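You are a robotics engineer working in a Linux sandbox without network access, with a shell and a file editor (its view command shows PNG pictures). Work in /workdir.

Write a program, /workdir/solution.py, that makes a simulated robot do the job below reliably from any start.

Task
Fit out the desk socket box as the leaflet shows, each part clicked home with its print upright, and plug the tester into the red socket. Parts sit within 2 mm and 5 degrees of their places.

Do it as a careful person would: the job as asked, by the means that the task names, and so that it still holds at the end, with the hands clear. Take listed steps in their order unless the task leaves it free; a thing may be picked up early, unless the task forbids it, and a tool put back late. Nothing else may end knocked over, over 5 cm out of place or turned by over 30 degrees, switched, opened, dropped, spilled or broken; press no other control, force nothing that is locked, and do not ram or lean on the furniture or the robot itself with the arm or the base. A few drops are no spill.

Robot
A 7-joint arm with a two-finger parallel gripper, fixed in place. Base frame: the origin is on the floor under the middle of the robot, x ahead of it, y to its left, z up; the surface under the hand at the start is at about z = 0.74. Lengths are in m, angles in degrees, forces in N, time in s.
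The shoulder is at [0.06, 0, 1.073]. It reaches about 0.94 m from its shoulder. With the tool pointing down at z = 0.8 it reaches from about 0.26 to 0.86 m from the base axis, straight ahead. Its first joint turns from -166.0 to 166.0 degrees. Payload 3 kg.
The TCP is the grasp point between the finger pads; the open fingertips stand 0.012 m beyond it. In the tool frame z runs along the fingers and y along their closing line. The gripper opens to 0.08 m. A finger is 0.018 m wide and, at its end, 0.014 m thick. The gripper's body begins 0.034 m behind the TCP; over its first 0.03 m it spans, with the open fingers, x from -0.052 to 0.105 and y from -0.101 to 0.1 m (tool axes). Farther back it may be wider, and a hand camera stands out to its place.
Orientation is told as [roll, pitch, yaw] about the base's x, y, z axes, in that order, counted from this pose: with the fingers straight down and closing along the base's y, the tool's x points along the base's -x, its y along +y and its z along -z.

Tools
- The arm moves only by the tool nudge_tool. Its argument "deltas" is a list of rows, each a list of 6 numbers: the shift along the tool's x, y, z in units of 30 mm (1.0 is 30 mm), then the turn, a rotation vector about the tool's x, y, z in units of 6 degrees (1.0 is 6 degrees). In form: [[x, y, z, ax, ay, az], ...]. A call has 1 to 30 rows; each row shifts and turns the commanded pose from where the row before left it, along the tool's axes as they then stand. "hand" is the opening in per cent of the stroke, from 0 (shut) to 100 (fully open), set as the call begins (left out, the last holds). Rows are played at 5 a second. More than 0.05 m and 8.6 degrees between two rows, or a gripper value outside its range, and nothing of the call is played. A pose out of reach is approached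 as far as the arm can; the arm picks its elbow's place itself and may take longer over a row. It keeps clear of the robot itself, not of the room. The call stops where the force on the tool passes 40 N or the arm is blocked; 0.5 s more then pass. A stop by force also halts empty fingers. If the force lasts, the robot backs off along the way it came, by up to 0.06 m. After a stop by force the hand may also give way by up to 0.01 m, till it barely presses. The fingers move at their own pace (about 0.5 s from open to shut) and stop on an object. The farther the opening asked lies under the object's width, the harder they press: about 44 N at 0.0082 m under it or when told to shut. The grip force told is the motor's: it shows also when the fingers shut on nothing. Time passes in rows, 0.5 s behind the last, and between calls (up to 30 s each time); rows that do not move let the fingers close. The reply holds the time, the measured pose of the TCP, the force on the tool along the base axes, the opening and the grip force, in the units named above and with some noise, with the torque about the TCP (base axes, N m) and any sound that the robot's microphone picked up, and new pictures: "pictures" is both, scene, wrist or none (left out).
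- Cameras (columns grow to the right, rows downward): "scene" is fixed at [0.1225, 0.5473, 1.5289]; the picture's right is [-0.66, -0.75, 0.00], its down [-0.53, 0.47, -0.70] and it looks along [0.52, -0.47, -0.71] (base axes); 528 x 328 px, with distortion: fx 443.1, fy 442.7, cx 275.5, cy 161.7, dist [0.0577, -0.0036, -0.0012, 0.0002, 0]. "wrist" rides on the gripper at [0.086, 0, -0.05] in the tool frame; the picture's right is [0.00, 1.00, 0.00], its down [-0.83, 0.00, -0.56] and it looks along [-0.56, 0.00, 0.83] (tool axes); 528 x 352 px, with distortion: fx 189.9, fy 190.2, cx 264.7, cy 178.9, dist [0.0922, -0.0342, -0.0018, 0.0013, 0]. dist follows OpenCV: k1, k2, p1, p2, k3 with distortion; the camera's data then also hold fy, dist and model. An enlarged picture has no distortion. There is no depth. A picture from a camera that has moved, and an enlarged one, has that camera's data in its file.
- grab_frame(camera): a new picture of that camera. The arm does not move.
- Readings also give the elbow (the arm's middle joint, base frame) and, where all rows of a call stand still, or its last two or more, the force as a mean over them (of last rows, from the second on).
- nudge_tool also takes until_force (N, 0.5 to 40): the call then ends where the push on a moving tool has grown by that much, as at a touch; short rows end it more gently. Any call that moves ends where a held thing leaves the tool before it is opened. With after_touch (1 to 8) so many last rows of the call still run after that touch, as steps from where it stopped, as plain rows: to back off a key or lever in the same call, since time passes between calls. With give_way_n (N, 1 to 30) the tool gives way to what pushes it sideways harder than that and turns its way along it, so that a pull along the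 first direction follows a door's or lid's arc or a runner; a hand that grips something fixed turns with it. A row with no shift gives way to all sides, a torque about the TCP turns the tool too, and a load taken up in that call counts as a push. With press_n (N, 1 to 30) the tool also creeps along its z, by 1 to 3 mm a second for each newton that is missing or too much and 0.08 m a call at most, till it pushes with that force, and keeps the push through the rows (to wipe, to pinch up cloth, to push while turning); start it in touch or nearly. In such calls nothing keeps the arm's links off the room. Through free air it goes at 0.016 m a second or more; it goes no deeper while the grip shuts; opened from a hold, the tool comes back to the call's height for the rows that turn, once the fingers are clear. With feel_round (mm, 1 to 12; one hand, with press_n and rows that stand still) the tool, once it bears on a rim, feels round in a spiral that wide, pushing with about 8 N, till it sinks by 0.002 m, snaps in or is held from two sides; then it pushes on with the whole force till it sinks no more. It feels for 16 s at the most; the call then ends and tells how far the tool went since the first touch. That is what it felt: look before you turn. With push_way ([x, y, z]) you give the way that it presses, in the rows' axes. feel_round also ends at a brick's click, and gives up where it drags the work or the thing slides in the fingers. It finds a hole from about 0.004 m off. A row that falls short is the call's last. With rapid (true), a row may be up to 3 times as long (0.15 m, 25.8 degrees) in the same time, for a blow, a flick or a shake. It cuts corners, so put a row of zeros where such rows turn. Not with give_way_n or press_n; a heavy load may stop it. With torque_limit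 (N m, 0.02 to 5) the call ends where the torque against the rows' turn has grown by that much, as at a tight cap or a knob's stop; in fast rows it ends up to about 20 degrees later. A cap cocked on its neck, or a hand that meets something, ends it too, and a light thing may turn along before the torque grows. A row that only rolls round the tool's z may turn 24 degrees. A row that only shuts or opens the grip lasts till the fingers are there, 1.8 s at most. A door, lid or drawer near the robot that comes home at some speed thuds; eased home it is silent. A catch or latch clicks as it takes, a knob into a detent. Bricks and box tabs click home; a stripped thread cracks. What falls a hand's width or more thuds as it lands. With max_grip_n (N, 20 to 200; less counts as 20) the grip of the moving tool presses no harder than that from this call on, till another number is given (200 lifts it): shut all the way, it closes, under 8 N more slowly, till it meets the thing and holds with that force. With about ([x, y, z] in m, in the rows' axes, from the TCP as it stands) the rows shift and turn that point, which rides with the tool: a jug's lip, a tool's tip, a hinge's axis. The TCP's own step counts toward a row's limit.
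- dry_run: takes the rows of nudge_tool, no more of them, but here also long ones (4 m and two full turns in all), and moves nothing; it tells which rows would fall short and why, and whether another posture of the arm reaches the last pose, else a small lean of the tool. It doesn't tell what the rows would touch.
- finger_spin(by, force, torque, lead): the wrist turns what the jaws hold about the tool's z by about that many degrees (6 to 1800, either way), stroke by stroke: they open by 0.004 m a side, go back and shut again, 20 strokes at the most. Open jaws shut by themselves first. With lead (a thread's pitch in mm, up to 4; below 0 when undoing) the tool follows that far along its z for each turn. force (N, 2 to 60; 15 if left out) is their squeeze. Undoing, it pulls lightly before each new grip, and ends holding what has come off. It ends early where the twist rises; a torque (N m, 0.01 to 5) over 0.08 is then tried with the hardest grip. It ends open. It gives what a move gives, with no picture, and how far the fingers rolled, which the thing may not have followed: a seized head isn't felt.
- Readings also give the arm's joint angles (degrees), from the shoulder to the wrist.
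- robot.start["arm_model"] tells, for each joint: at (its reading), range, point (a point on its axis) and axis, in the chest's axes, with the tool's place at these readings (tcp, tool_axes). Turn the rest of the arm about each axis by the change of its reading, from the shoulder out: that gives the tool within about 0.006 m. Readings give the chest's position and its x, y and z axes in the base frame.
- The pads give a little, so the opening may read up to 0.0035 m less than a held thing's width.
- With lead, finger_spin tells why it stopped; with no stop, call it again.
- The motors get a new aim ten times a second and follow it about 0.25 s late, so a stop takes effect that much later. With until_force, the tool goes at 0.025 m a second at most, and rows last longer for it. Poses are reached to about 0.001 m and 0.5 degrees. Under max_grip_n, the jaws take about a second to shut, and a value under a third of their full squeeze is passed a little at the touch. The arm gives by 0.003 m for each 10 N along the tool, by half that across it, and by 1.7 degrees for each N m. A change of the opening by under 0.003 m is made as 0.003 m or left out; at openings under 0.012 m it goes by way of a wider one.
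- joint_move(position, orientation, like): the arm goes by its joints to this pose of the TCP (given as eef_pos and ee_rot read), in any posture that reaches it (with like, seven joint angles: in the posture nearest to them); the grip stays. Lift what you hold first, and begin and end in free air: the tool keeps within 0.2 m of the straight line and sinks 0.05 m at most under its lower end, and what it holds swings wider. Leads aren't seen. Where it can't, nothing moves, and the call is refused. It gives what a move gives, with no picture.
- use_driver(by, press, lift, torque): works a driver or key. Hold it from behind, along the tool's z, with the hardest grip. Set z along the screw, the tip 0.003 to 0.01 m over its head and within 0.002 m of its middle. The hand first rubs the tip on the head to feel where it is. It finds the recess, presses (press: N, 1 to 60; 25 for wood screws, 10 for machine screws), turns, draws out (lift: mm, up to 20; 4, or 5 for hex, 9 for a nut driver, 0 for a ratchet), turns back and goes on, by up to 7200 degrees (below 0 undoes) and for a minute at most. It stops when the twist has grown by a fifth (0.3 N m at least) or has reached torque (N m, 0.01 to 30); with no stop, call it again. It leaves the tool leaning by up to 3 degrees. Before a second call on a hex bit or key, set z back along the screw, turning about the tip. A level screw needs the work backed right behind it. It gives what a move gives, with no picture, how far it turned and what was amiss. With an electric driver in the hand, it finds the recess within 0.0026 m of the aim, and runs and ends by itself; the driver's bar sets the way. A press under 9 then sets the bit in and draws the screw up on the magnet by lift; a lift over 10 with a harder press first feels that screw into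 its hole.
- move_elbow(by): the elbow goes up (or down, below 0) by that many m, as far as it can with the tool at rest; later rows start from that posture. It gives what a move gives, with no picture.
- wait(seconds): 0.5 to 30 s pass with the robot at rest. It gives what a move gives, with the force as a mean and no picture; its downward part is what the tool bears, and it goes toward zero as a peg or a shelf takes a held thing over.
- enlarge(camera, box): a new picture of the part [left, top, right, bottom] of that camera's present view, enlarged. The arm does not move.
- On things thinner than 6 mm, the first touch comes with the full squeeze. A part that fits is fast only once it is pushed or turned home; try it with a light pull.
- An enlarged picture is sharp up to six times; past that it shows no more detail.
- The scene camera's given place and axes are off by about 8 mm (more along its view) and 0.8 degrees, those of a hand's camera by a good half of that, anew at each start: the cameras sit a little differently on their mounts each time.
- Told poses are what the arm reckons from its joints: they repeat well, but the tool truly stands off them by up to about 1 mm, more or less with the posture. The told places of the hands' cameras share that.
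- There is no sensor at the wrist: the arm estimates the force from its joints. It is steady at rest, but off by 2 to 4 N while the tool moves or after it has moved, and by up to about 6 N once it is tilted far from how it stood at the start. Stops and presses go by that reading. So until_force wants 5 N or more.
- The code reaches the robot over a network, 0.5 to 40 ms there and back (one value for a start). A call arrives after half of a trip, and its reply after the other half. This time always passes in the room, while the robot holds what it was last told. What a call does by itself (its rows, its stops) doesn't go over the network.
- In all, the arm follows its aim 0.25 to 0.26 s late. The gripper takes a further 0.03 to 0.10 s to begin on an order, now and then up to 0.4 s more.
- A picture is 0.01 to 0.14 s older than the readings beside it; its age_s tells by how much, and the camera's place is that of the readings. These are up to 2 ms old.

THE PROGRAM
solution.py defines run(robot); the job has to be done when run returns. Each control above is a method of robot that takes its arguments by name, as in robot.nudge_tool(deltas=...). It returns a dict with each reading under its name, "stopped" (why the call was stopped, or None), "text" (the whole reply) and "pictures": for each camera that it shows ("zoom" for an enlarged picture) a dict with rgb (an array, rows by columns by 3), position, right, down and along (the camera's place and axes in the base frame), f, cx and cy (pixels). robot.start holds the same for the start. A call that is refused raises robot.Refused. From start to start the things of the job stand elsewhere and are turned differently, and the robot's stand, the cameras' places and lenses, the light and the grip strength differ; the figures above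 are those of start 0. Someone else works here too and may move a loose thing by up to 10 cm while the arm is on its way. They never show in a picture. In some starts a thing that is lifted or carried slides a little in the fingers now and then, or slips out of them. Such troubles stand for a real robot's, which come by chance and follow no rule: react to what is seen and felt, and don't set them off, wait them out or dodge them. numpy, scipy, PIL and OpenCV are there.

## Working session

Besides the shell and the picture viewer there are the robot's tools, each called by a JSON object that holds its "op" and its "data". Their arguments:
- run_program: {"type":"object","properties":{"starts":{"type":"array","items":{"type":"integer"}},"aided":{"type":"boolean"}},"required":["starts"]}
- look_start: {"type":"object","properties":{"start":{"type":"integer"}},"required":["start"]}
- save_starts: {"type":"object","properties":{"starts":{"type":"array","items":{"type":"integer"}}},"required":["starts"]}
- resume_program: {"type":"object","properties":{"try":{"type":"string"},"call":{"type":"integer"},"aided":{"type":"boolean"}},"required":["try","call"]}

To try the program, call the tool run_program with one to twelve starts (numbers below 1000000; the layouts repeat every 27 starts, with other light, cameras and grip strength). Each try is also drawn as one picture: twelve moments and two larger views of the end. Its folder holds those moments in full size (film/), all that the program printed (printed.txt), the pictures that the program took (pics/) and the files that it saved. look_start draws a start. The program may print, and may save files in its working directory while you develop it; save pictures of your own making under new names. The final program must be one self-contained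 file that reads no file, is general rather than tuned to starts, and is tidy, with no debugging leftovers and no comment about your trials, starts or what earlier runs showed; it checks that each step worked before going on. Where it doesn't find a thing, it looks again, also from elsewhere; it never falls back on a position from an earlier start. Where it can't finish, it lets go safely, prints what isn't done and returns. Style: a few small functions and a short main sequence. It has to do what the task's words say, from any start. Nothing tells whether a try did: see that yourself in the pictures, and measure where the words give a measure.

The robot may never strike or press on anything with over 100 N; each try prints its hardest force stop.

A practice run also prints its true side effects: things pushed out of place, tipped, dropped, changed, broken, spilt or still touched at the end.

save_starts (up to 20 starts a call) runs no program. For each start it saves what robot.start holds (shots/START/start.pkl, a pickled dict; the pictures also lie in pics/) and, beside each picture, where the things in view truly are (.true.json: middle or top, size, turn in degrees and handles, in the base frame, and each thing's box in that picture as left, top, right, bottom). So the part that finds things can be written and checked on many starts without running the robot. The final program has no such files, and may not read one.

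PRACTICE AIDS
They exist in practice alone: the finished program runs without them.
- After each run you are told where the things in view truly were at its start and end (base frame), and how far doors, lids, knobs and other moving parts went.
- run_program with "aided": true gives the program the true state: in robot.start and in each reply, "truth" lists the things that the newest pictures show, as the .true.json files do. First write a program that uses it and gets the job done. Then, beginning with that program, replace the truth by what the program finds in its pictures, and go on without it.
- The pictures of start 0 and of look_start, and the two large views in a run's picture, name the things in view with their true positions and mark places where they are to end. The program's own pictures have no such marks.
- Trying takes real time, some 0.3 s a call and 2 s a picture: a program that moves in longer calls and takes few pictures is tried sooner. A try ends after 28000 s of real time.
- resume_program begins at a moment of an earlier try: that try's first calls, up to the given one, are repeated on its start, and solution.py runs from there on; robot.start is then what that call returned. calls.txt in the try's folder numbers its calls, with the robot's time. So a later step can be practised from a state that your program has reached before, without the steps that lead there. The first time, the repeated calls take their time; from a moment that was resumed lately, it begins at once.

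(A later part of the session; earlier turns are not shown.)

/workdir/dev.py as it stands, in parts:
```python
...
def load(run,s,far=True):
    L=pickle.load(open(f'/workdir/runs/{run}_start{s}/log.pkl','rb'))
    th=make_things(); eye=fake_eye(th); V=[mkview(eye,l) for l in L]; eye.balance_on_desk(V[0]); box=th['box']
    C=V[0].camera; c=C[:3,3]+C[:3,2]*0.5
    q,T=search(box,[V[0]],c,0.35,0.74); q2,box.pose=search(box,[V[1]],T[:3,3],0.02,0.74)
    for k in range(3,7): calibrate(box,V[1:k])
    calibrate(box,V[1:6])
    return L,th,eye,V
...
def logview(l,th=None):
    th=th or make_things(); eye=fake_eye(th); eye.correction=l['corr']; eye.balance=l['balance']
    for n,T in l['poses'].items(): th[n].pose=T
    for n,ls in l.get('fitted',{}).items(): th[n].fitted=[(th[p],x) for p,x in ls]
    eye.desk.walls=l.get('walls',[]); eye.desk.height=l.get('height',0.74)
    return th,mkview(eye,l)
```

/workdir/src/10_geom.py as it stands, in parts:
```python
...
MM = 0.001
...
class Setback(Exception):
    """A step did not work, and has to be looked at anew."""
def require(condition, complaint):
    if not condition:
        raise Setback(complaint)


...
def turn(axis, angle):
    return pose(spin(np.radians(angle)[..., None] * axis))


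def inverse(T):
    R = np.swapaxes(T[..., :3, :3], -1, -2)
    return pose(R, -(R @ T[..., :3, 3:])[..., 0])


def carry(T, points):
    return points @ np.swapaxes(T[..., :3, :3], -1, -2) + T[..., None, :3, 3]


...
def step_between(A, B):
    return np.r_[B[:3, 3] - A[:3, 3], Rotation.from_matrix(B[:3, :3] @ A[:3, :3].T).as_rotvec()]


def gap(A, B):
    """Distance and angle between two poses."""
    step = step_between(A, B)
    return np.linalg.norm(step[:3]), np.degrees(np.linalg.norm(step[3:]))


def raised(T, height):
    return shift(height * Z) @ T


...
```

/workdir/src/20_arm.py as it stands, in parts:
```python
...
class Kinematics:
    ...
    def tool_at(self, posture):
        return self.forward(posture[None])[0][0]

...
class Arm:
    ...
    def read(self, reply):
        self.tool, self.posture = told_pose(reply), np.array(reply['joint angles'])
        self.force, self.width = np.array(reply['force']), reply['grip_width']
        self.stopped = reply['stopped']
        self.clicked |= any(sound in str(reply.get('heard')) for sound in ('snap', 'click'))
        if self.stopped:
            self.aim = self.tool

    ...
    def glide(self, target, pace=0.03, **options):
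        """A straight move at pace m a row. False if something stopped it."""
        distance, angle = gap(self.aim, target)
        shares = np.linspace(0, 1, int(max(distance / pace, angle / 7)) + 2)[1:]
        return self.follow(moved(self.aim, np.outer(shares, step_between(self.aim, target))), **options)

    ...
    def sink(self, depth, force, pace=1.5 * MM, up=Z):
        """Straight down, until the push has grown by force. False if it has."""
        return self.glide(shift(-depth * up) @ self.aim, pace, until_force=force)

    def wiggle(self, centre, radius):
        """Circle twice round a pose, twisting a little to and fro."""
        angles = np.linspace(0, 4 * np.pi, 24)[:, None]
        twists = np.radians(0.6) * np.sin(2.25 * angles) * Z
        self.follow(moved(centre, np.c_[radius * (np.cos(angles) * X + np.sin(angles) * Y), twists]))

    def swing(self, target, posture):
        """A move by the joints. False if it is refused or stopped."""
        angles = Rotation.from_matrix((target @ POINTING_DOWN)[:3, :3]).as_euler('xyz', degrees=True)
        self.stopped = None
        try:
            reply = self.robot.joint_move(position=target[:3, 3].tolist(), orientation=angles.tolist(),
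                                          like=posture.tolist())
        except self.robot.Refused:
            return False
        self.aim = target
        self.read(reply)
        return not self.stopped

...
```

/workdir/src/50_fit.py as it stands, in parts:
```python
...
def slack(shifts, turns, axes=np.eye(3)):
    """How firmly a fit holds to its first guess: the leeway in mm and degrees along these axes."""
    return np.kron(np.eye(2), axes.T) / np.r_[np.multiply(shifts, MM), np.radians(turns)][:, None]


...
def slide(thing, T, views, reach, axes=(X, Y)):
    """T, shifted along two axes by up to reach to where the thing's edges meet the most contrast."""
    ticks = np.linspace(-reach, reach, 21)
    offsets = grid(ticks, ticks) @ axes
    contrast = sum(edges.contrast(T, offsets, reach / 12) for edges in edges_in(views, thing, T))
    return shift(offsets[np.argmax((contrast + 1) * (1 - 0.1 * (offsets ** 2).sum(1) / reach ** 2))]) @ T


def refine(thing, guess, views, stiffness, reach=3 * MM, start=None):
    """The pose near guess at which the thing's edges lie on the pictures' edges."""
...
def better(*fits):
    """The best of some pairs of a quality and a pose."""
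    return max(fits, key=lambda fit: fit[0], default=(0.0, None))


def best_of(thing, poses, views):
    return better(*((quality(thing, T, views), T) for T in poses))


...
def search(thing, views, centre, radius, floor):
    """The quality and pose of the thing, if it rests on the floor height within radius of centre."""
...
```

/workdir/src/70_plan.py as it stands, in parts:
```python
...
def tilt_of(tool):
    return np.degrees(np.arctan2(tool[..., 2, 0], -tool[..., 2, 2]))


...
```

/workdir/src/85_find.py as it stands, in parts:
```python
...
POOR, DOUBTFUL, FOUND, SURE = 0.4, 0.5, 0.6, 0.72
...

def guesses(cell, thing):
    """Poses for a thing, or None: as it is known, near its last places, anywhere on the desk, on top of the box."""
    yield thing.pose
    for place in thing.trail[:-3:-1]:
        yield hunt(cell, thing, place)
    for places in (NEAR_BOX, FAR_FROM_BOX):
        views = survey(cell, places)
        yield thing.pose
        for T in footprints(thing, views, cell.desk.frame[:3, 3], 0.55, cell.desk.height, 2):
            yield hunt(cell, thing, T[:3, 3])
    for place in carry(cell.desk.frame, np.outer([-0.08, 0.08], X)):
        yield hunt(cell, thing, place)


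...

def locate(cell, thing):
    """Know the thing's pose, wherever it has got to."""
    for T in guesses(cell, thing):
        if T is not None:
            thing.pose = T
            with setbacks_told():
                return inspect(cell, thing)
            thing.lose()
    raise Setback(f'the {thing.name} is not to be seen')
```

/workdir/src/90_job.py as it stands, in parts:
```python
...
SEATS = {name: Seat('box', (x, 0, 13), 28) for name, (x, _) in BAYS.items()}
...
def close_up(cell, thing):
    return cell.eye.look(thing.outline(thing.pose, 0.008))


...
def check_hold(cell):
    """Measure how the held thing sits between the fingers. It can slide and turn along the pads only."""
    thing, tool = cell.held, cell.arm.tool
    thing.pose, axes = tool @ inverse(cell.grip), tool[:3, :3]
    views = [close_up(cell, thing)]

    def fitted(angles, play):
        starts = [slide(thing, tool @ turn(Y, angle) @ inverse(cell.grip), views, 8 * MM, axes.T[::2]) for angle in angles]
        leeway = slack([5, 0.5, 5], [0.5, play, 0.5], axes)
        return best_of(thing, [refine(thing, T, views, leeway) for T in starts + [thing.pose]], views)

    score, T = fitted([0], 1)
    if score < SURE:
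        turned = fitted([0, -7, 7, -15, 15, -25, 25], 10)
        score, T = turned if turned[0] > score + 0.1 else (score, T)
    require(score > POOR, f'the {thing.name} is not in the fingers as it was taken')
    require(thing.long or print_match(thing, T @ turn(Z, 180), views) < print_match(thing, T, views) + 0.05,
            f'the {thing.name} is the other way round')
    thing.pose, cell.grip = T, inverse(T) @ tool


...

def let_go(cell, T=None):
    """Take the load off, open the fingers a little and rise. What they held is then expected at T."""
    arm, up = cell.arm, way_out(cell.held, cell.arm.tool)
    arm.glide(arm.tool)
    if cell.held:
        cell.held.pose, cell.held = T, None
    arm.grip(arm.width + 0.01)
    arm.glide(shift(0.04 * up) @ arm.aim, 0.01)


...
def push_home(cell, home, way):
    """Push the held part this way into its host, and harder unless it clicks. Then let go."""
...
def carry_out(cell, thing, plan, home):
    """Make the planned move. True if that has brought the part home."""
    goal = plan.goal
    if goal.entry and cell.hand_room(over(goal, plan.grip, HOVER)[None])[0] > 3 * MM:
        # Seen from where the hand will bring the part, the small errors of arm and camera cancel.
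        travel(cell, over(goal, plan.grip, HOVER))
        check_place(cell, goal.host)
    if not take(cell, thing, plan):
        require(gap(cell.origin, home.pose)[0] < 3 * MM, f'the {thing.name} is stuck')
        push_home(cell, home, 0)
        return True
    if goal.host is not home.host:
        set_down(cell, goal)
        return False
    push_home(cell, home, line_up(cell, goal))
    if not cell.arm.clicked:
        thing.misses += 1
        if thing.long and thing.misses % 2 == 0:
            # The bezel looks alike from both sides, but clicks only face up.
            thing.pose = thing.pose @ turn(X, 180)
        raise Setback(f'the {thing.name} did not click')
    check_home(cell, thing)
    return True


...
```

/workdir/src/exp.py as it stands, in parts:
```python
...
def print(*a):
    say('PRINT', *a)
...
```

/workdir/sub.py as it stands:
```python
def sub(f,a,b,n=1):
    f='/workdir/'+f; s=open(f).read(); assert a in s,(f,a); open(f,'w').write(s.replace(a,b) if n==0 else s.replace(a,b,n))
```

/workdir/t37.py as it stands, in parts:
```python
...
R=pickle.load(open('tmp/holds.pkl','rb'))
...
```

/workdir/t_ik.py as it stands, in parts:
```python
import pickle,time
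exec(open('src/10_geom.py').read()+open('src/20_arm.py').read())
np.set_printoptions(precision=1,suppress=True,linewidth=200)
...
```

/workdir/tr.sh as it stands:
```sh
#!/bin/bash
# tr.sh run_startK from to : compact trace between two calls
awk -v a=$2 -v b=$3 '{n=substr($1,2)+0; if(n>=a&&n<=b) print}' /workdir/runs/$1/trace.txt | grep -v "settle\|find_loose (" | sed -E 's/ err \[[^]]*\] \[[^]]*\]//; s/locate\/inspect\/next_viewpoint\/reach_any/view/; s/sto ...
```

```bash
cd /workdir; cat > tmp/variant.py <<'E'
def check_hold(cell):
    thing, tool = cell.held, cell.arm.tool
    thing.pose, axes = tool @ inverse(cell.grip), tool[:3, :3]
    views = [close_up(cell, thing)]
    def fitted(angles, play):
        starts = [slide(thing, raised(tool, -drop) @ turn(Y, angle) @ inverse(cell.grip), views, 6 * MM, axes.T[::2]) for angle in angles for drop in (0, 6*MM)]
        leeway = slack([5, 0.5, 5], [0.5, play, 0.5], axes)
        return best_of(thing, [refine(thing, T, views, leeway) for T in starts + [thing.pose]], views)
    score, T = fitted([0], 1)
    turned = fitted([0, -5, 5], 5)
    cell.extra=(score,turned[0],np.degrees(step_between(thing.pose,turned[1])[3:]@axes[:,1]),T,turned[1])
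    thing.pose=turned[1]
E
cat > t38.py <<'E'
from t37 import *
def one(k):
    run,pic,name,l,tr=R[k]; th,v=logview(l); t=th[name]
    cell=types.SimpleNamespace(held=t,grip=l['grip'],arm=types.SimpleNamespace(tool=l['tool']),eye=types.SimpleNamespace(look=lambda p:v))
    T0=l['tool']@inverse(l['grip']); check_hold(cell); q0,q1,ang,Ta,Tb=cell.extra
    mid=lambda T:carry(T,((t.corners.min(0)+t.corners.max(0))/2)[None])[0]; tilt=lambda T:np.degrees(np.arccos(np.clip(T[2,2],-1,1)))
    return (run,pic,name,q0,q1,ang,tilt(T0)-tr['tilt'],tilt(Ta)-tr['tilt'],tilt(Tb)-tr['tilt'],np.linalg.norm(mid(T0)-tr['centre'])*1000,np.linalg.norm(mid(Ta)-tr['centre'])*1000,np.linalg.norm(mid(Tb)-tr['centre'])*1000,tr['tilt'],tilt_of(l['tool']))
O=mp.Pool(2).map(one,range(len(R)),20); pickle.dump(O,open('tmp/t38.pkl','wb'))
for n in SEATS:
    for up in (1,0):
        a=np.array([o[3:] for o in O if o[2]==n and abs(o[6])<1.2 and o[9]<3 and (o[12]<20)==up])
        if len(a): print(n,up,len(a),'angle',np.percentile(a[:,2],[2,16,50,84,98]).round(1),'gain',np.percentile(a[:,1]-a[:,0],[50,90,100]).round(2),'d',np.percentile(a[:,7],[50,95]).round(1),np.percentile(a[:,8],[50,95]).round(1))
for o in O:
    if 1.6<abs(o[6])<30: print(o[0],o[1],o[2],'q %.2f %.2f ang %.1f dt %.1f %.1f %.1f d %.1f %.1f %.1f'%o[3:12],o[12])
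E
export OMP_NUM_THREADS=1 OPENBLAS_NUM_THREADS=1; time python3 t38.py
```

```text
switch 1 89 angle [-2.3 -0.3  0.1  0.6  1.9] gain [0.   0.   0.03] d [1.7 2.6] [1.8 2.6]
switch 0 23 angle [-0.9 -0.7 -0.2  0.3  0.6] gain [0. 0. 0.] d [1.7 2.6] [1.7 2.6]
white 1 51 angle [-0.5 -0.3 -0.1  0.2  1.5] gain [-0.  0.  0.] d [1.5 2. ] [1.5 2. ]
white 0 4 angle [-0.2 -0.2  0.1  0.6  0.7] gain [0. 0. 0.] d [0.9 1.2] [0.9 1.2]
red 1 49 angle [-0.4  0.   0.5  0.8  1.2] gain [0.   0.   0.01] d [1.4 2.5] [1.4 2.5]
red 0 1 angle [-2.1 -2.1 -2.1 -2.1 -2.1] gain [0. 0. 0.] d [0.7 0.7] [1. 1.]
charger 1 78 angle [-2.9 -0.7  0.   0.4  0.9] gain [0.   0.01 0.01] d [1.3 2.2] [1.3 2.3]
charger 0 21 angle [-0.6 -0.4 -0.   0.2  3.3] gain [0.   0.01 0.03] d [1.5 2. ] [1.5 2.5]
data 1 47 angle [-0.5 -0.3  0.   0.6  1.5] gain [0.   0.   0.01] d [1.4 2.2] [1.4 2.2]
data 0 4 angle [-1.  -0.7 -0.1  0.   0.1] gain [0. 0. 0.] d [1.  1.1] [1.1 1.1]
yellow 1 84 angle [-3.2 -0.5  0.3  0.9  3.6] gain [0.   0.01 0.06] d [1.4 2.8] [1.4 2.7]
yellow 0 19 angle [-0.9 -0.7  0.2  5.7  7.9] gain [0.   0.02 0.04] d [1.3 2.1] [1.3 2.2]
blue 1 81 angle [-3.  -0.4  0.6  1.2  4.4] gain [0.   0.01 0.03] d [1.4 2.4] [1.4 2.3]
blue 0 15 angle [-2.9 -1.   0.3  6.6  8. ] gain [0.   0.02 0.03] d [1.6 2.4] [1.8 2.1]
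bezel 1 61 angle [-0.4 -0.1  0.   0.2  0.5] gain [-0.  0.  0.] d [1.5 2.2] [1.5 2.1]
tester 1 74 angle [-0.1  0.2  0.5  1.   1.8] gain [0.   0.   0.01] d [1.4 2.3] [1.4 2.4]
tester 0 16 angle [-2.4 -1.4  0.1  0.4  0.9] gain [0.   0.01 0.01] d [1.2 1.8] [1.3 1.7]
019_start12 45 data q 0.66 0.87 ang 8.5 dt -7.8 -6.3 0.7 d 4.3 3.5 1.2 8
019_start13 106 tester q 0.77 0.77 ang 0.7 dt -1.7 -0.6 -0.6 d 1.5 1.5 1.5 2
019_start9 94 tester q 0.60 0.63 ang -3.4 dt 2.0 1.8 1.4 d 0.9 1.6 1.3 88
020_start14 146 tester q 0.55 0.54 ang 0.3 dt 3.0 2.9 2.7 d 2.1 3.2 3.0 87
020_start15 62 charger q 0.80 0.80 ang -2.2 dt -2.0 -1.3 0.3 d 4.4 1.3 0.9 2
020_start16 96 yellow q 0.68 0.76 ang 4.9 dt -4.3 -3.1 0.6 d 1.7 2.1 2.3 94
020_start17 33 white q 0.83 0.83 ang -0.5 dt -1.7 -0.9 -0.9 d 1.3 1.0 1.0 2
020_start18 39 data q 0.61 0.69 ang 5.9 dt -6.6 -5.7 -1.5 d 2.8 1.9 1.8 7
020_start18 40 data q 0.67 0.85 ang 6.2 dt -6.7 -5.1 -0.8 d 2.0 0.7 1.1 7
021_start28 56 charger q 0.81 0.83 ang -4.3 dt -3.7 -2.8 0.3 d 3.5 1.3 0.4 4
021_start41 101 tester q 0.77 0.77 ang 0.1 dt -1.9 -0.7 -0.7 d 1.0 1.5 1.5 2
021_start42 54 charger q 0.83 0.83 ang 2.1 dt -1.8 -0.1 0.0 d 4.6 0.6 0.5 2
021_start42 55 charger q 0.85 0.85 ang 1.9 dt -1.7 -0.3 -0.2 d 3.1 0.9 0.9 2
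021_start42 87 yellow q 0.62 0.61 ang 2.4 dt -3.0 -0.8 -0.6 d 2.2 1.0 1.1 3
021_start44 30 charger q 0.80 0.80 ang -1.8 dt -1.8 -1.6 -0.2 d 1.7 0.9 1.5 2
021_start45 74 blue q 0.81 0.81 ang 1.1 dt -1.8 -0.9 -0.7 d 1.6 2.3 2.3 2
026_start56 81 blue q 0.76 0.76 ang 1.0 dt -2.8 -2.5 -1.8 d 2.9 1.0 0.9 3
026_start56 116 tester q 0.75 0.75 ang -1.1 dt -1.9 -0.8 -0.7 d 8.7 1.6 1.6 2
026_start58 52 switch q 0.86 0.86 ang 3.3 dt -3.9 -1.5 -0.6 d 2.4 2.6 2.3 94
026_start58 56 switch q 0.64 0.64 ang 2.8 dt -3.9 -1.3 -1.2 d 2.3 1.2 1.2 4
026_start61 42 charger q 0.81 0.81 ang 2.9 dt -3.8 -3.4 -1.1 d 3.3 1.8 1.0 4
026_start62 107 tester q 0.77 0.77 ang 0.1 dt -2.0 -0.9 -0.9 d 1.1 1.7 1.7 2
027_start58 99 switch q 0.70 0.70 ang -2.1 dt -1.9 -0.0 0.0 d 1.7 2.3 2.3 2
027_start63 90 switch q 0.67 0.67 ang -2.2 dt -2.0 0.2 0.3 d 2.8 0.7 0.8 2
027_start65 36 red q 0.73 0.74 ang -2.0 dt -1.9 -1.9 0.1 d 4.1 2.0 1.9 92
027_start65 113 yellow q 0.55 0.59 ang -6.8 dt -1.7 -0.1 5.0 d 5.1 2.2 3.9 2
027_start65 200 tester q 0.66 0.66 ang -1.4 dt 1.9 1.0 0.5 d 3.8 1.7 1.6 88
027_start65 233 tester q 0.78 0.78 ang 2.3 dt -1.7 0.3 0.5 d 6.3 1.7 1.6 2
027_start66 87 yellow q 0.54 0.53 ang -3.2 dt -2.9 -2.6 0.3 d 1.9 1.5 1.3 3
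027_start67 109 switch q 0.78 0.82 ang -5.0 dt 5.3 3.3 0.3 d 2.5 1.6 1.4 85
027_start67 119 switch q 0.65 0.65 ang 2.5 dt -3.5 -3.5 -1.6 d 2.5 2.6 2.3 4
027_start67 182 tester q 0.76 0.76 ang -0.1 dt -1.7 -1.0 -0.9 d 1.5 1.9 1.9 2
027_start69 64 white q 0.82 0.82 ang 2.2 dt -1.8 0.3 0.4 d 5.3 2.5 2.5 2
027_start69 65 white q 0.68 0.83 ang 5.1 dt -4.8 -4.5 0.2 d 6.9 1.0 1.7 5
027_start69 91 charger q 0.61 0.72 ang -2.4 dt -1.6 -1.6 0.8 d 11.6 8.4 2.5 2
027_start69 114 charger q 0.81 0.81 ang -1.5 dt -1.9 -0.5 -0.4 d 5.2 1.4 1.4 2
027_start71 43 white q 0.80 0.80 ang -2.0 dt -1.9 -0.1 -0.0 d 2.5 2.1 2.2 2
027_start71 73 switch q 0.87 0.88 ang 3.2 dt -4.2 -2.0 -1.0 d 2.8 1.6 1.8 94
027_start72 85 charger q 0.86 0.86 ang -0.1 dt -1.8 -0.8 -0.8 d 1.6 1.8 1.8 2
027_start72 168 tester q 0.73 0.78 ang 4.1 dt -3.8 -3.7 0.0 d 9.5 2.3 2.0 4
027_start73 26 white q 0.84 0.84 ang 1.8 dt -1.9 -0.4 -0.3 d 3.6 2.4 2.4 2
027_start73 74 yellow q 0.51 0.51 ang 1.4 dt -1.8 -0.5 -0.4 d 2.8 1.3 1.2 2
027_start73 114 bezel q 0.74 0.74 ang -4.4 dt -4.9 -0.9 -0.6 d 1.2 1.9 2.0 5
real	1m18.719s
user	2m32.120s
sys	0m1.030s
```

```bash
cd /workdir; python3 - <<'E'
s=open('src/90_job.py').read()
a=s.index('def check_hold(cell):'); b=s.index("    require(score > POOR, f'the {thing.name} is not in the fingers")
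s=s[:a]+'''def check_hold(cell):
    """Measure how the held thing sits between the fingers. It can slide and turn along the pads only."""
    thing, tool = cell.held, cell.arm.tool
    thing.pose, axes = tool @ inverse(cell.grip), tool[:3, :3]
    views, fits = [close_up(cell, thing)], []
    leeway = slack([5, 0.5, 5], [0.5, 4 if thing.half.max() > 0.016 else 1.5, 0.5], axes)
    for angle, sag in itertools.product((0, -5, 5, -12, 12, -22, 22), (0, 7 * MM)):
        guess = raised(tool, -sag) @ turn(Y, angle) @ inverse(cell.grip)
        starts = [guess, slide(thing, guess, views, 6 * MM, axes.T[::2])]
        score, T = best_of(thing, [refine(thing, T, views, leeway) for T in starts], views)
        fits.append((score - abs(angle) / 150 - 2 * sag, T))
    score, T = better(*fits)
'''+s[b:]
open('src/90_job.py','w').write(s)
E
echo > tmp/variant.py; export OMP_NUM_THREADS=1 OPENBLAS_NUM_THREADS=1; python3 t37.py | grep -v "dt -17"; python3 - <<'E'
import pickle,numpy as np
O=[o for o in pickle.load(open('/workdir/tmp/t37.pkl','rb')) if o[3] is not None]
for n in set(o[2] for o in O):
    a=np.array([(o[8],np.linalg.norm(o[3])) for o in O if o[2]==n and abs(o[7])<1.2 and np.linalg.norm(o[6])<3]); print(n,len(a),'turned',np.percentile(a[:,0],[50,90,100]).round(1),'d',np.percentile(a[:,1],[50,90,100]).round(1))
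E
```

```text
020_start14 75 the switch is the other way round
020_start14 146 tester [-1.2  2.6  1. ] dt 2.9 q0.55 prior [ 0.6 -0.8  1.8] 3.0 turned 0.5
020_start15 110 the yellow jack is the other way round
020_start15 132 the blue jack is the other way round
020_start15 180 bezel [-2.   0.3  0.3] dt -169.9 q0.60 prior [-1.5 -0.5  2.7] -174.8 turned 5.3
020_start16 115 the blue jack is the other way round
020_start19 59 charger [-2.4  2.3 -2.2] dt -6.8 q0.74 prior [6.  1.3 0. ] 0.1 turned 6.9
021_start32 99 the tester is the other way round
021_start34 58 yellow [-0.2  0.3 -1.2] dt 5.5 q0.83 prior [-0.4  0.1  0.1] 0.0 turned 5.5
021_start41 41 switch [-1.1  1.4 -0.8] dt 4.0 q0.66 prior [ 0.1 -0.4 -2.8] 0.1 turned 4.1
021_start45 56 yellow [ 1.8 -1.7  1.1] dt 5.8 q0.62 prior [ 1.8 -1.   0.9] 0.4 turned 5.6
026_start56 81 blue [ 0.6 -0.8 -0.2] dt -2.3 q0.76 prior [ 1.  -2.8  0.1] -2.8 turned 0.5
026_start62 76 blue [ 0.2  1.6 -1.1] dt 2.3 q0.67 prior [-0.5  0.4  0.2] 0.3 turned 2.6
027_start63 114 the yellow jack is the other way round
027_start66 153 tester [0.4 0.6 0.6] dt 2.6 q0.74 prior [-0.6  0.3  1.2] -0.0 turned 2.6
027_start68 80 switch [ 0.1 -1.9 -2.6] dt 0.8 q0.80 prior [ 0.7 -1.9  3.9] -0.8 turned 1.6
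027_start68 91 yellow [-0.8 -0.7  0.8] dt 3.8 q0.57 prior [ 0.3 -0.9 -0. ] 0.1 turned 4.0
027_start69 91 charger [ 1.7 -2.6  2.6] dt 3.0 q0.70 prior [ 8.7 -5.6  5.3] -1.6 turned 4.7
027_start71 114 yellow [-0.2 -0.4  1.2] dt 3.6 q0.57 prior [0.3 0.6 2. ] -0.7 turned 4.3
027_start73 74 yellow [ 1.5 -2.1  0.7] dt 2.5 q0.56 prior [ 0.8 -1.9  1.9] -1.8 turned 4.7
814 slid 84 d [1.45 2.23 2.98] tilt [  0.43   0.88 171.91] cpu 0.34
charger 99 turned [0.4 0.8 1.7] d [1.4 2.  2.9]
data 51 turned [0.3 0.8 1.3] d [1.4 2.  2.5]
red 50 turned [0.6 1.  1.2] d [1.4 2.2 3.2]
switch 111 turned [0.4 0.9 4.1] d [1.7 2.4 2.9]
tester 90 turned [0.6 1.2 2.6] d [1.3 2.  2.7]
yellow 101 turned [0.4 0.9 5.6] d [1.4 2.5 3.1]
bezel 61 turned [0.2 0.4 0.6] d [1.5 2.1 2.3]
blue 94 turned [0.5 1.2 2.6] d [1.4 2.2 3.2]
white 55 turned [0.4 0.6 1.7] d [1.4 1.9 2.2]
```

```bash
cd /workdir; python3 - <<'E'
from sub import sub
sub('src/90_job.py', '''    leeway = slack([5, 0.5, 5], [0.5, 4 if thing.half.max() > 0.016 else 1.5, 0.5], axes)
''', '''    # The turn of a small thing shows less well, so it takes more to believe in it.
    play, doubt = (4, 0.04) if thing.half.max() > 0.016 else (1.5, 0.07)
    leeway = slack([5, 0.5, 5], [0.5, play, 0.5], axes)
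''')
sub('src/90_job.py', "fits.append((score - abs(angle) / 150 - 2 * sag, T))", "fits.append((score - doubt * bool(angle) - 2 * sag, T))")
E
export OMP_NUM_THREADS=1 OPENBLAS_NUM_THREADS=1; python3 t37.py | grep -v "dt -17\|other way"
```

```text
020_start14 146 tester [-1.2  2.6  1. ] dt 2.9 q0.55 prior [ 0.6 -0.8  1.8] 3.0 turned 0.5
020_start15 180 bezel [-2.   0.3  0.3] dt -169.9 q0.60 prior [-1.5 -0.5  2.7] -174.8 turned 5.3
020_start19 59 charger [-2.4  2.3 -2.2] dt -6.8 q0.74 prior [6.  1.3 0. ] 0.1 turned 6.9
021_start41 41 switch [-1.1  1.4 -0.8] dt 4.0 q0.66 prior [ 0.1 -0.4 -2.8] 0.1 turned 4.1
026_start56 81 blue [ 0.6 -0.8 -0.2] dt -2.3 q0.76 prior [ 1.  -2.8  0.1] -2.8 turned 0.5
026_start62 76 blue [ 0.2  1.6 -1.1] dt 2.3 q0.67 prior [-0.5  0.4  0.2] 0.3 turned 2.6
027_start66 153 tester [0.4 0.6 0.6] dt 2.6 q0.74 prior [-0.6  0.3  1.2] -0.0 turned 2.6
027_start68 80 switch [ 0.1 -1.9 -2.6] dt 0.8 q0.80 prior [ 0.7 -1.9  3.9] -0.8 turned 1.6
027_start69 91 charger [ 1.7 -2.6  2.6] dt 3.0 q0.70 prior [ 8.7 -5.6  5.3] -1.6 turned 4.7
814 slid 84 d [1.44 2.22 2.98] tilt [  0.43   0.86 171.91] cpu 0.35
```

```bash
cd /workdir; ./tr.sh 027_start65 1030 1048 220 | cut -c1-200; grep -h "stopped in row\|passed its limit" runs/0{19,2*}_start*/trace.txt | cut -c1-150 | head
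```

```text
[1030] take/grip/follow t1504 [522.1 359. 797.9] F [-1.1 -1.1 1.9] w37.3/37 
[1031] take/sink/follow t1506 [522.2 358.8 827.8] F [-0.5 -1.3 -0.1] w37.3/37 
[1032] line_up/line_up/travel/straight/follow t1507 [522.3 359. 866.] F [-0.2 -1.7 -1.2] w37.3/37 
[1033] line_up/line_up/travel/swing t1510 [444.8 500.8 865.8] F [0.4 -1.8 0.1] w37.1/37 
[1034] line_up/line_up/travel/swing t1511 [406. 572. 865.1] F [0. -1.8 -0.7] w37.1/36 
[1035] line_up/line_up/travel/swing t1513 [306.4 458.1 866.1] F [0.3 -0.8 0.] w37.1/37 
[1036] line_up/line_up/travel/swing t1515 [367. 642.9 865.5] F [-0.3 -2.1 -0.1] w37.1/36 
[1037] line_up/line_up/travel/straight/follow t1516 [367.3 643.3 858.1] F [-0.6 -2.4 1.6] w37.1/36 
[1038] pic 233 check_hold
[1038] check_hold tester: d[-0.7 -1.2 1.1] tilt 2.3/2 yaw -44.8/-45.0 z 0.829 grip [0.5 3.5 18.4] q0.78
[1043] line_up/line_up/sink/follow t1520 [369.8 644.7 845.5] F [-0.7 -1.8 1.5] w37.1/36 
[1044] push_home/sink/follow t1525 [370.1 645.4 835.3] F [-0.9 -2.9 5.3] w37.1/36 the force on the tool changed by as much 
[1045] push_home/follow t1525 [370.1 645.3 835.3] F [-0.9 -0.3 4.4] w37.1/37 
[1046] push_home/sink/follow t1528 [370.1 645.4 831.5] F [-2.8 -5.7 3.9] w37.1/36 snap the force on the tool passed its limit at
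[1047] push_home/let_go/follow t1529 [370.1 645.4 831.5] F [-3.1 -5.8 4.3] w37.1/37 
[1048] push_home/let_go/grip/follow t1531 [370. 645.3 831.3] F [0. 0. 0.5] w47.1/0 
[43] push_home/sink/follow t70 [508.9 501.6 794.1] err [-0.1 0.1 13.] [0.18 0.09 0.32] F [-3.3 -0.9 2.4] w44.7 snap stopped in row 23: the force on th
[71] set_down/sink/follow t102 [40.1 581.9 780.9] err [0.4 -0. 6.9] [-0.04 0.05 0.18] F [2.9 -0.2 1.9] w45.0 stopped in row 4: the force on the tool c
[133] push_home/sink/follow t183 [568.4 443. 795.4] err [0.2 -0.2 13.6] [-0.01 -0.06 -0.07] F [-3.1 -3.7 2.2] w44.6 snap stopped in row 24: the force 
[161] set_down/sink/follow t219 [670.1 214. 797.7] err [0.3 -0.1 7.4] [-0.1 0.11 0.02] F [1.9 0.6 1.6] w45.0 stopped in row 4: the force on the tool c
[191] line_up/sink/follow t256 [539.6 472. 821.5] err [-0. 0.1 4.2] [0.12 0.03 0.1] F [-0.6 -0.2 1.] w44.2 stopped in row 6: the force on the tool cha
[194] push_home/sink/follow t268 [540. 471.5 796.4] err [-0.1 0.1 14.] [-0. -0.14 -0.1] F [-0.1 -1.4 5.3] w44.2 stopped in row 24: the force on the to
[196] push_home/sink/follow t272 [539.7 471.3 795.1] err [-0.3 -0.2 22.7] [-0.07 -0.07 0.2] F [-2.3 -3.6 5.] w44.2 snap stopped in row 15: the force o
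[225] set_down/sink/follow t317 [670.3 213.3 801.6] err [0.2 0.1 7.8] [0.02 0.14 -0.24] F [0.3 -2. 1.6] w44.5 stopped in row 4: the force on the tool 
[254] push_home/sink/follow t356 [443.2 567.8 794.3] err [-0.4 0.6 13.2] [-0.3 0.03 -0.03] F [-3. -3.3 5.6] w44.2 snap stopped in row 23: the force on
[283] set_down/sink/follow t393 [671.7 212.4 787.1] err [0.3 0.1 7.3] [0.15 0.13 -0.04] F [1.4 0. 2.3] w15.9 stopped in row 5: the force on the tool c
```

```bash
cd /workdir; python3 - <<'E'
import glob,re
n=0
for f in sorted(glob.glob('runs/02[01679]_start*/trace.txt')+glob.glob('runs/01[89]_start*/trace.txt')):
    L=open(f).read().split('\n'); name=None
    for i,l in enumerate(L):
        if '==== fit' in l: name=l.split()[-1]
        if 'push_home/sink' in l and 'push_home' not in L[i-1] and 'push_home/sink' not in L[i-1]:
            seq=[x for x in L[i:i+6] if 'push_home/sink' in x]; n+=1
            if any('push_home/follow' in x for x in L[i:i+3]):
                g=lambda x:(re.search(r't\d+ \[\S+ \S+ (\S+)\] err \[\S+ \S+ (\S+)\]',x).groups(),'snap' in x,'LIMIT' if 'passed' in x else '')
                print(f[5:-10],name,*[g(x) for x in seq])
print(n)
E
```

```text
019_start10 charger (('796.4', '14.'), False, '') (('795.1', '22.7'), True, '')
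019_start3 switch (('801.7', '13.6'), False, '') (('800.5', '22.8'), True, '')
020_start15 charger (('798.9', '14.2'), False, '') (('797.5', '22.6'), True, 'LIMIT')
020_start15 bezel (('798.4', '10.3'), False, '') (('798.1', '23.7'), False, 'LIMIT')
020_start15 bezel (('792.2', '12.2'), False, '') (('792.2', '24.'), False, 'LIMIT')
020_start15 bezel (('791.6', '12.8'), False, '') (('791.4', '23.8'), False, '')
020_start16 bezel (('794.6', '13.4'), False, '') (('794.1', '23.5'), False, '')
020_start16 bezel (('791.5', '12.6'), False, '') (('791.3', '23.8'), False, 'LIMIT')
020_start19 bezel (('795.3', '13.4'), False, '') (('794.9', '23.6'), False, '')
020_start19 bezel (('793.1', '12.8'), False, '') (('792.9', '23.8'), False, '')
021_start28 bezel (('805.6', '18.'), False, '') (('804.2', '22.6'), True, '')
021_start33 red (('796.1', '13.8'), False, '') (('794.9', '22.8'), True, 'LIMIT')
021_start41 white (('795.9', '13.8'), False, '') (('795.1', '23.2'), False, '')
021_start41 switch (('796.3', '14.'), False, '') (('796.4', '24.1'), False, '')
021_start41 switch (('798.2', '14.1'), False, '') (('797.', '22.8'), True, 'LIMIT')
021_start44 switch (('796.5', '15.1'), False, '') (('795.2', '22.7'), True, 'LIMIT')
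021_start45 white (('796.8', '13.7'), False, '') (('795.8', '23.'), True, '')
026_start57 red (('797.', '14.5'), False, '') (('796.', '23.'), True, '')
026_start58 switch (('795.5', '13.4'), False, '') (('794.7', '23.2'), True, '')
026_start59 charger (('796.3', '15.'), False, '') (('795.', '22.7'), True, 'LIMIT')
026_start59 switch (('796.7', '14.6'), False, '') (('795.5', '22.8'), True, 'LIMIT')
026_start60 white (('795.2', '14.1'), False, '') (('794.5', '23.3'), True, 'LIMIT')
026_start61 red (('796.1', '14.4'), False, '') (('794.3', '22.2'), True, '')
027_start58 charger (('797.', '14.3'), False, '') (('796.', '23.'), True, '')
027_start63 bezel (('805.', '24.5'), False, '') (('796.8', '15.8'), True, '')
027_start65 charger (('796.9', '13.8'), False, '') (('795.8', '22.9'), True, '')
027_start65 tester (('835.3', '16.9'), False, '') (('831.5', '20.2'), True, 'LIMIT')
027_start68 red (('795.1', '14.'), False, '') (('794.5', '23.4'), True, '')
027_start69 white (('822.4', '33.9'), False, '') (('822.1', '23.7'), False, '')
027_start71 data (('796.6', '13.6'), False, '') (('795.7', '23.1'), True, '')
403
```

```bash
cd /workdir; python3 - <<'E'
from sub import sub
sub('src/20_arm.py', '''    def swing(self, target, posture):
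        """A move by the joints. False if it is refused or stopped."""''', '''    def swing(self, target, posture, splits=2):
        """A move by the joints; in halves if it is refused as a whole. False if it is still refused, or stopped."""''')
sub('src/20_arm.py', '''        except self.robot.Refused:
            return False
''', '''        except self.robot.Refused:
            middle = (self.posture + posture) / 2
            halves = (self.kinematics.tool_at(middle), middle), (target, posture)
            return splits > 0 and all(self.swing(*half, splits - 1) for half in halves)
''')
sub('src/90_job.py', '''def let_go(cell, T=None):''', '''def work_loose(cell):
    """Rock a held part that is wedged, under a light pull, until it comes up."""
    arm = cell.arm
    for pull in (4 * MM, 6 * MM, 8 * MM):
        arm.wiggle(raised(arm.tool, pull), 2.5 * MM)
        arm.glide(arm.tool)
        if arm.sink(-0.03, 12, 5 * MM):
            return
    raise Setback(f'the {cell.held.name} is stuck')


def let_go(cell, T=None):''')
sub('src/90_job.py', '''        require(gap(cell.origin, home.pose)[0] < 3 * MM, f'the {thing.name} is stuck')
        push_home(cell, home, 0)
        return True
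''', '''        if gap(cell.origin, home.pose)[0] < 3 * MM:
            push_home(cell, home, 0)
            return True
        work_loose(cell)
''')
sub('src/90_job.py', '''    locate(cell, thing)
    return''', '''    locate(cell, thing, homes[0].pose if thing.misses else None)
    return''')
sub('src/85_find.py', '''def guesses(cell, thing):
    """Poses for a thing, or None: as it is known, near its last places, anywhere on the desk, on top of the box."""
    yield thing.pose
''', '''def guesses(cell, thing, hunch):
    """Poses for a thing, or None: as it is known, by a hunch, near its last places, on the desk, on top of the box."""
    yield from (thing.pose, hunch)
''')
sub('src/85_find.py', '''def locate(cell, thing):
    """Know the thing's pose, wherever it has got to."""
    for T in guesses(cell, thing):''', '''def locate(cell, thing, hunch=None):
    """Know the thing's pose, wherever it has got to."""
    for T in guesses(cell, thing, hunch):''')
E
./tr.sh 027_start65 750 812 150 | grep -v "swing\|straight"; ./tr.sh 027_start70 425 460 150 | grep -v "swing\|straight\| pic \|let_go"
```

```text
[750] pic 159 check_place
[750] measure box:[367.7 642.3 761.1] q0.73 moved [-0.2 -1.2 -0.2]
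[751] take/grip/follow t1065 [368.1 643.7 824.1] F [-0.8 -0.3 1.5] w76.2/0 
[757] pic 160 check_place
[757] measure bezel: d[-0.6 -0.2 0.6] tilt 0.2/0 yaw 120.3/120.0 z 0.746 q0.82 moved [-0.6 0.4 0.4]
[762] take/sink/follow t1078 [121. 576.2 757.6] F [0.3 -1.4 1.8] w76.2/0 
[763] take/grip/follow t1079 [121. 576.2 757.5] F [0.5 -1.1 1.2] w57.2/37 
[764] take/sink/follow t1081 [120.9 576.6 787.] F [-0.9 -0.6 -0.7] w57.2/37 
[765] line_up/follow t1082 [120.4 576.4 833.8] F [-1.3 -0.7 -1.6] w57.2/37 
[767] PRINT DROP bezel
[768] line_up/grip/follow t1086 [225.9 605.2 835.1] F [-0.7 -0.7 0.9] w80.0/0 
[769] line_up/follow t1086 [226.2 605.1 855.4] F [-1. -0.5 -0.9] w80.0/0 
[769] PRINT Setback: dropped.
[770] recover/grip/follow t1088 [226.1 605.1 854.8] F [-1.4 -0.4 -0.4] w0.0/28 
[771] recover/let_go/follow t1088 [226.1 605.1 854.8] F [-1.4 -0.3 -0.4] w0.0/29 
[772] recover/let_go/grip/follow t1089 [226.1 605.1 854.8] F [-1.4 -0.3 -0.5] w10.0/0 
[773] recover/let_go/follow t1090 [226.1 605.7 894.4] F [-0.9 0.4 -0.7] w10.0/0 
[775] pic 161 look_round
[777] pic 162 look_round
[779] pic 163 look_round
[779] tumbled bezel: d[-318.8 -234. 19.3] tilt 11.8/14 yaw -159.6/49.0 z 0.775 q0.57
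[779] hunt bezel: d[-318.8 -234. 19.3] tilt 11.8/14 yaw -159.6/49.0 z 0.775
[779] REFUSED joint_move [110. 26. -31. 100. 4. 60. 104.] [0.167 0.634 0.98] {'position': array([-0.121, 0.365, 1.014]), 'orientation': array([0., 0.,
[779] REFUSED joint_move [110. 26. -31. 100. 4. 60. 104.] [0.167 0.634 0.98] {'position': array([-0.121, 0.365, 1.014]), 'orientation': array([0., 0.,
[779] REFUSED joint_move [110. 26. -31. 100. 4. 60. 104.] [0.167 0.634 0.98] {'position': array([-0.121, 0.365, 1.014]), 'orientation': array([0., 0.,
[779] REFUSED joint_move [110. 26. -31. 100. 4. 60. 104.] [0.167 0.634 0.98] {'position': array([-0.121, 0.365, 1.014]), 'orientation': array([0., 0.,
[779] REFUSED joint_move [110. 26. -31. 100. 4. 60. 104.] [0.167 0.634 0.98] {'position': array([-0.121, 0.365, 1.014]), 'orientation': array([0., 0.,
[779] REFUSED joint_move [110. 26. -31. 100. 4. 60. 104.] [0.167 0.634 0.98] {'position': array([-0.117, 0.358, 1.014]), 'orientation': array([0., 0.,
[779] REFUSED joint_move [110. 26. -31. 100. 4. 60. 104.] [0.167 0.634 0.98] {'position': array([-0.117, 0.358, 1.014]), 'orientation': array([0., 0.,
[779] REFUSED joint_move [110. 26. -31. 100. 4. 60. 104.] [0.167 0.634 0.98] {'position': array([-0.117, 0.358, 1.014]), 'orientation': array([0., 0.,
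[779] REFUSED joint_move [110. 26. -31. 100. 4. 60. 104.] [0.167 0.634 0.98] {'position': array([-0.117, 0.358, 1.014]), 'orientation': array([0., 0.,
[779] REFUSED joint_move [110. 26. -31. 100. 4. 60. 104.] [0.167 0.634 0.98] {'position': array([-0.117, 0.358, 1.014]), 'orientation': array([0., 0.,
[779] REFUSED joint_move [110. 26. -31. 100. 4. 60. 104.] [0.167 0.634 0.98] {'position': array([-0.111, 0.352, 1.014]), 'orientation': array([0., 0.,
[779] REFUSED joint_move [110. 26. -31. 100. 4. 60. 104.] [0.167 0.634 0.98] {'position': array([-0.111, 0.352, 1.014]), 'orientation': array([0., 0.,
[779] REFUSED joint_move [110. 26. -31. 100. 4. 60. 104.] [0.167 0.634 0.98] {'position': array([-0.111, 0.352, 1.014]), 'orientation': array([0., 0.,
[779] REFUSED joint_move [110. 26. -31. 100. 4. 60. 104.] [0.167 0.634 0.98] {'position': array([-0.111, 0.352, 1.014]), 'orientation': array([0., 0.,
[779] REFUSED joint_move [110. 26. -31. 100. 4. 60. 104.] [0.167 0.634 0.98] {'position': array([-0.111, 0.352, 1.014]), 'orientation': array([0., 0.,
[779] REFUSED joint_move [110. 26. -31. 100. 4. 60. 104.] [0.167 0.634 0.98] {'position': array([-0.103, 0.349, 1.014]), 'orientation': array([0., 0.,
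[779] REFUSED joint_move [110. 26. -31. 100. 4. 60. 104.] [0.167 0.634 0.98] {'position': array([-0.103, 0.349, 1.014]), 'orientation': array([0., 0.,
[779] REFUSED joint_move [110. 26. -31. 100. 4. 60. 104.] [0.167 0.634 0.98] {'position': array([-0.103, 0.349, 1.014]), 'orientation': array([0., 0.,
[779] REFUSED joint_move [110. 26. -31. 100. 4. 60. 104.] [0.167 0.634 0.98] {'position': array([-0.103, 0.349, 1.014]), 'orientation': array([0., 0.,
[779] REFUSED joint_move [110. 26. -31. 100. 4. 60. 104.] [0.167 0.634 0.98] {'position': array([-0.103, 0.349, 1.014]), 'orientation': array([0., 0.,
[779] PRINT Setback: the bezel is not where it seemed to be.
[781] pic 164 look_round
[783] pic 165 look_round
[785] pic 166 look_round
[785] tumbled bezel: d[-387.9 -248.1 30.9] tilt 23.9/14 yaw -156.8/49.0 z 0.775 q0.64
[785] hunt bezel: d[-387.9 -248.1 30.9] tilt 23.9/14 yaw -156.8/49.0 z 0.775
[785] REFUSED joint_move [102. 16. -10. 112. -8. 56. 113.] [0.057 0.595 0.979] {'position': array([-0.186, 0.344, 1.026]), 'orientation': array([0., 0
[785] REFUSED joint_move [102. 16. -10. 112. -8. 56. 113.] [0.057 0.595 0.979] {'position': array([-0.186, 0.344, 1.026]), 'orientation': array([0., 0
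[785] REFUSED joint_move [102. 16. -10. 112. -8. 56. 113.] [0.057 0.595 0.979] {'position': array([-0.186, 0.344, 1.026]), 'orientation': array([0., 0
[785] REFUSED joint_move [102. 16. -10. 112. -8. 56. 113.] [0.057 0.595 0.979] {'position': array([-0.186, 0.344, 1.026]), 'orientation': array([0., 0
[785] REFUSED joint_move [102. 16. -10. 112. -8. 56. 113.] [0.057 0.595 0.979] {'position': array([-0.186, 0.344, 1.026]), 'orientation': array([0., 0
[785] REFUSED joint_move [102. 16. -10. 112. -8. 56. 113.] [0.057 0.595 0.979] {'position': array([-0.19 , 0.351, 1.026]), 'orientation': array([0., 0
[785] REFUSED joint_move [102. 16. -10. 112. -8. 56. 113.] [0.057 0.595 0.979] {'position': array([-0.19 , 0.351, 1.026]), 'orientation': array([0., 0
[785] REFUSED joint_move [102. 16. -10. 112. -8. 56. 113.] [0.057 0.595 0.979] {'position': array([-0.19 , 0.351, 1.026]), 'orientation': array([0., 0
[785] REFUSED joint_move [102. 16. -10. 112. -8. 56. 113.] [0.057 0.595 0.979] {'position': array([-0.19 , 0.351, 1.026]), 'orientation': array([0., 0
[785] REFUSED joint_move [102. 16. -10. 112. -8. 56. 113.] [0.057 0.595 0.979] {'position': array([-0.19 , 0.351, 1.026]), 'orientation': array([0., 0
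[785] REFUSED joint_move [102. 16. -10. 112. -8. 56. 113.] [0.057 0.595 0.979] {'position': array([-0.18 , 0.338, 1.026]), 'orientation': array([0., 0
[785] REFUSED joint_move [102. 16. -10. 112. -8. 56. 113.] [0.057 0.595 0.979] {'position': array([-0.18 , 0.338, 1.026]), 'orientation': array([0., 0
[785] REFUSED joint_move [102. 16. -10. 112. -8. 56. 113.] [0.057 0.595 0.979] {'position': array([-0.18 , 0.338, 1.026]), 'orientation': array([0., 0
[785] REFUSED joint_move [102. 16. -10. 112. -8. 56. 113.] [0.057 0.595 0.979] {'position': array([-0.18 , 0.338, 1.026]), 'orientation': array([0., 0
[785] REFUSED joint_move [102. 16. -10. 112. -8. 56. 113.] [0.057 0.595 0.979] {'position': array([-0.18 , 0.338, 1.026]), 'orientation': array([0., 0
[785] REFUSED joint_move [102. 16. -10. 112. -8. 56. 113.] [0.057 0.595 0.979] {'position': array([-0.172, 0.335, 1.026]), 'orientation': array([0., 0
[785] REFUSED joint_move [102. 16. -10. 112. -8. 56. 113.] [0.057 0.595 0.979] {'position': array([-0.172, 0.335, 1.026]), 'orientation': array([0., 0
[785] REFUSED joint_move [102. 16. -10. 112. -8. 56. 113.] [0.057 0.595 0.979] {'position': array([-0.172, 0.335, 1.026]), 'orientation': array([0., 0
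[785] REFUSED joint_move [102. 16. -10. 112. -8. 56. 113.] [0.057 0.595 0.979] {'position': array([-0.172, 0.335, 1.026]), 'orientation': array([0., 0
[785] REFUSED joint_move [102. 16. -10. 112. -8. 56. 113.] [0.057 0.595 0.979] {'position': array([-0.172, 0.335, 1.026]), 'orientation': array([0., 0
[785] PRINT Setback: the bezel is not where it seemed to be.
[787] pic 167 survey
[789] pic 168 survey
[791] pic 169 survey
[791] find_loose bezel:None
[793] pic 170 look_round
[795] pic 171 look_round
[797] pic 172 look_round
[797] tumbled bezel: d[-187.5 -366.8 22.2] tilt 21.6/14 yaw 7.9/49.0 z 0.775 q0.39
[797] hunt bezel:None
[799] pic 173 look_round
[801] pic 174 look_round
[803] pic 175 look_round
[803] tumbled bezel: d[-323.5 -194.4 18.9] tilt 91.0/14 yaw 21.4/49.0 z 0.775 q0.70
[803] hunt bezel: d[-323.5 -194.4 18.9] tilt 91.0/14 yaw 21.4/49.0 z 0.775
[803] REFUSED joint_move [112. 27. -31. 99. 5. 60. 104.] [0.145 0.642 0.98] {'position': array([-0.117, 0.337, 1.001]), 'orientation': array([-0., -14
[803] REFUSED joint_move [112. 27. -31. 99. 5. 60. 104.] [0.145 0.642 0.98] {'position': array([-0.117, 0.337, 1.001]), 'orientation': array([-0., -14
[803] REFUSED joint_move [112. 27. -31. 99. 5. 60. 104.] [0.145 0.642 0.98] {'position': array([-0.117, 0.337, 1.001]), 'orientation': array([-0., -14
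[803] REFUSED joint_move [112. 27. -31. 99. 5. 60. 104.] [0.145 0.642 0.98] {'position': array([-0.117, 0.337, 1.001]), 'orientation': array([-0., -14
[803] REFUSED joint_move [112. 27. -31. 99. 5. 60. 104.] [0.145 0.642 0.98] {'position': array([-0.117, 0.337, 1.001]), 'orientation': array([-0., -14
[805] pic 176 recheck
[805] find_loose bezel:None
[805] PRINT Setback: the bezel is no longer where it was.
[807] pic 177 survey
[809] pic 178 survey
[811] pic 179 survey
[426] measure yellow: d[2.4 0.3 1.5] tilt 0.9/0 yaw -89.5/-90.0 z 0.791 q0.64 moved [0.2 -0.2 0.8]
[426] ==== fit blue
[429] inspect blue: d[1.6 1.4 1.5] tilt 90.0/90 yaw 165.6/-76.0 z 0.747 q0.87
[429] plan blue jack cost 10.5 grip [11.8 -10. 0.] span 30 skew 0 tilts 30 30 goal [0.572 0.272 0.748]
[430] take/grip/follow t616 [615.1 2.5 868.7] F [-0.7 -0.3 0.6] w38.7/0 
[435] take/sink/follow t623 [616.2 -8.4 787.9] F [-0.3 1. 2.3] w38.5/0 the force on the tool changed by as much a
[435] PRINT Setback: the fingers met something on the way to the blue jack.
[442] inspect blue: d[1.5 1.6 1.9] tilt 90.0/90 yaw 153.4/-76.0 z 0.747 q0.82
[442] plan blue jack cost 11.1 grip [11.8 -10. 0.] span 30 skew 0 tilts 30 30 goal [0.572 0.272 0.748]
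[443] take/grip/follow t637 [614.5 2.2 870.1] F [-0.1 0.1 0.3] w38.7/0 
[448] take/sink/follow t644 [616.3 -9.7 787.5] F [-2.2 -0.1 1.6] w38.5/0 the force on the tool changed by as much a
[448] PRINT Setback: the fingers met something on the way to the blue jack.
[455] inspect blue: d[0.9 1.7 2.5] tilt 90.0/90 yaw 135.3/-76.0 z 0.747 q0.86
[455] plan blue jack cost 10.4 grip [11.8 -10. 0.] span 30 skew -20 tilts 20 20 goal [0.572 0.272 0.748]
[456] take/grip/follow t659 [614.2 3. 870.3] F [-0.6 -0.9 0.5] w48.8/0 
```

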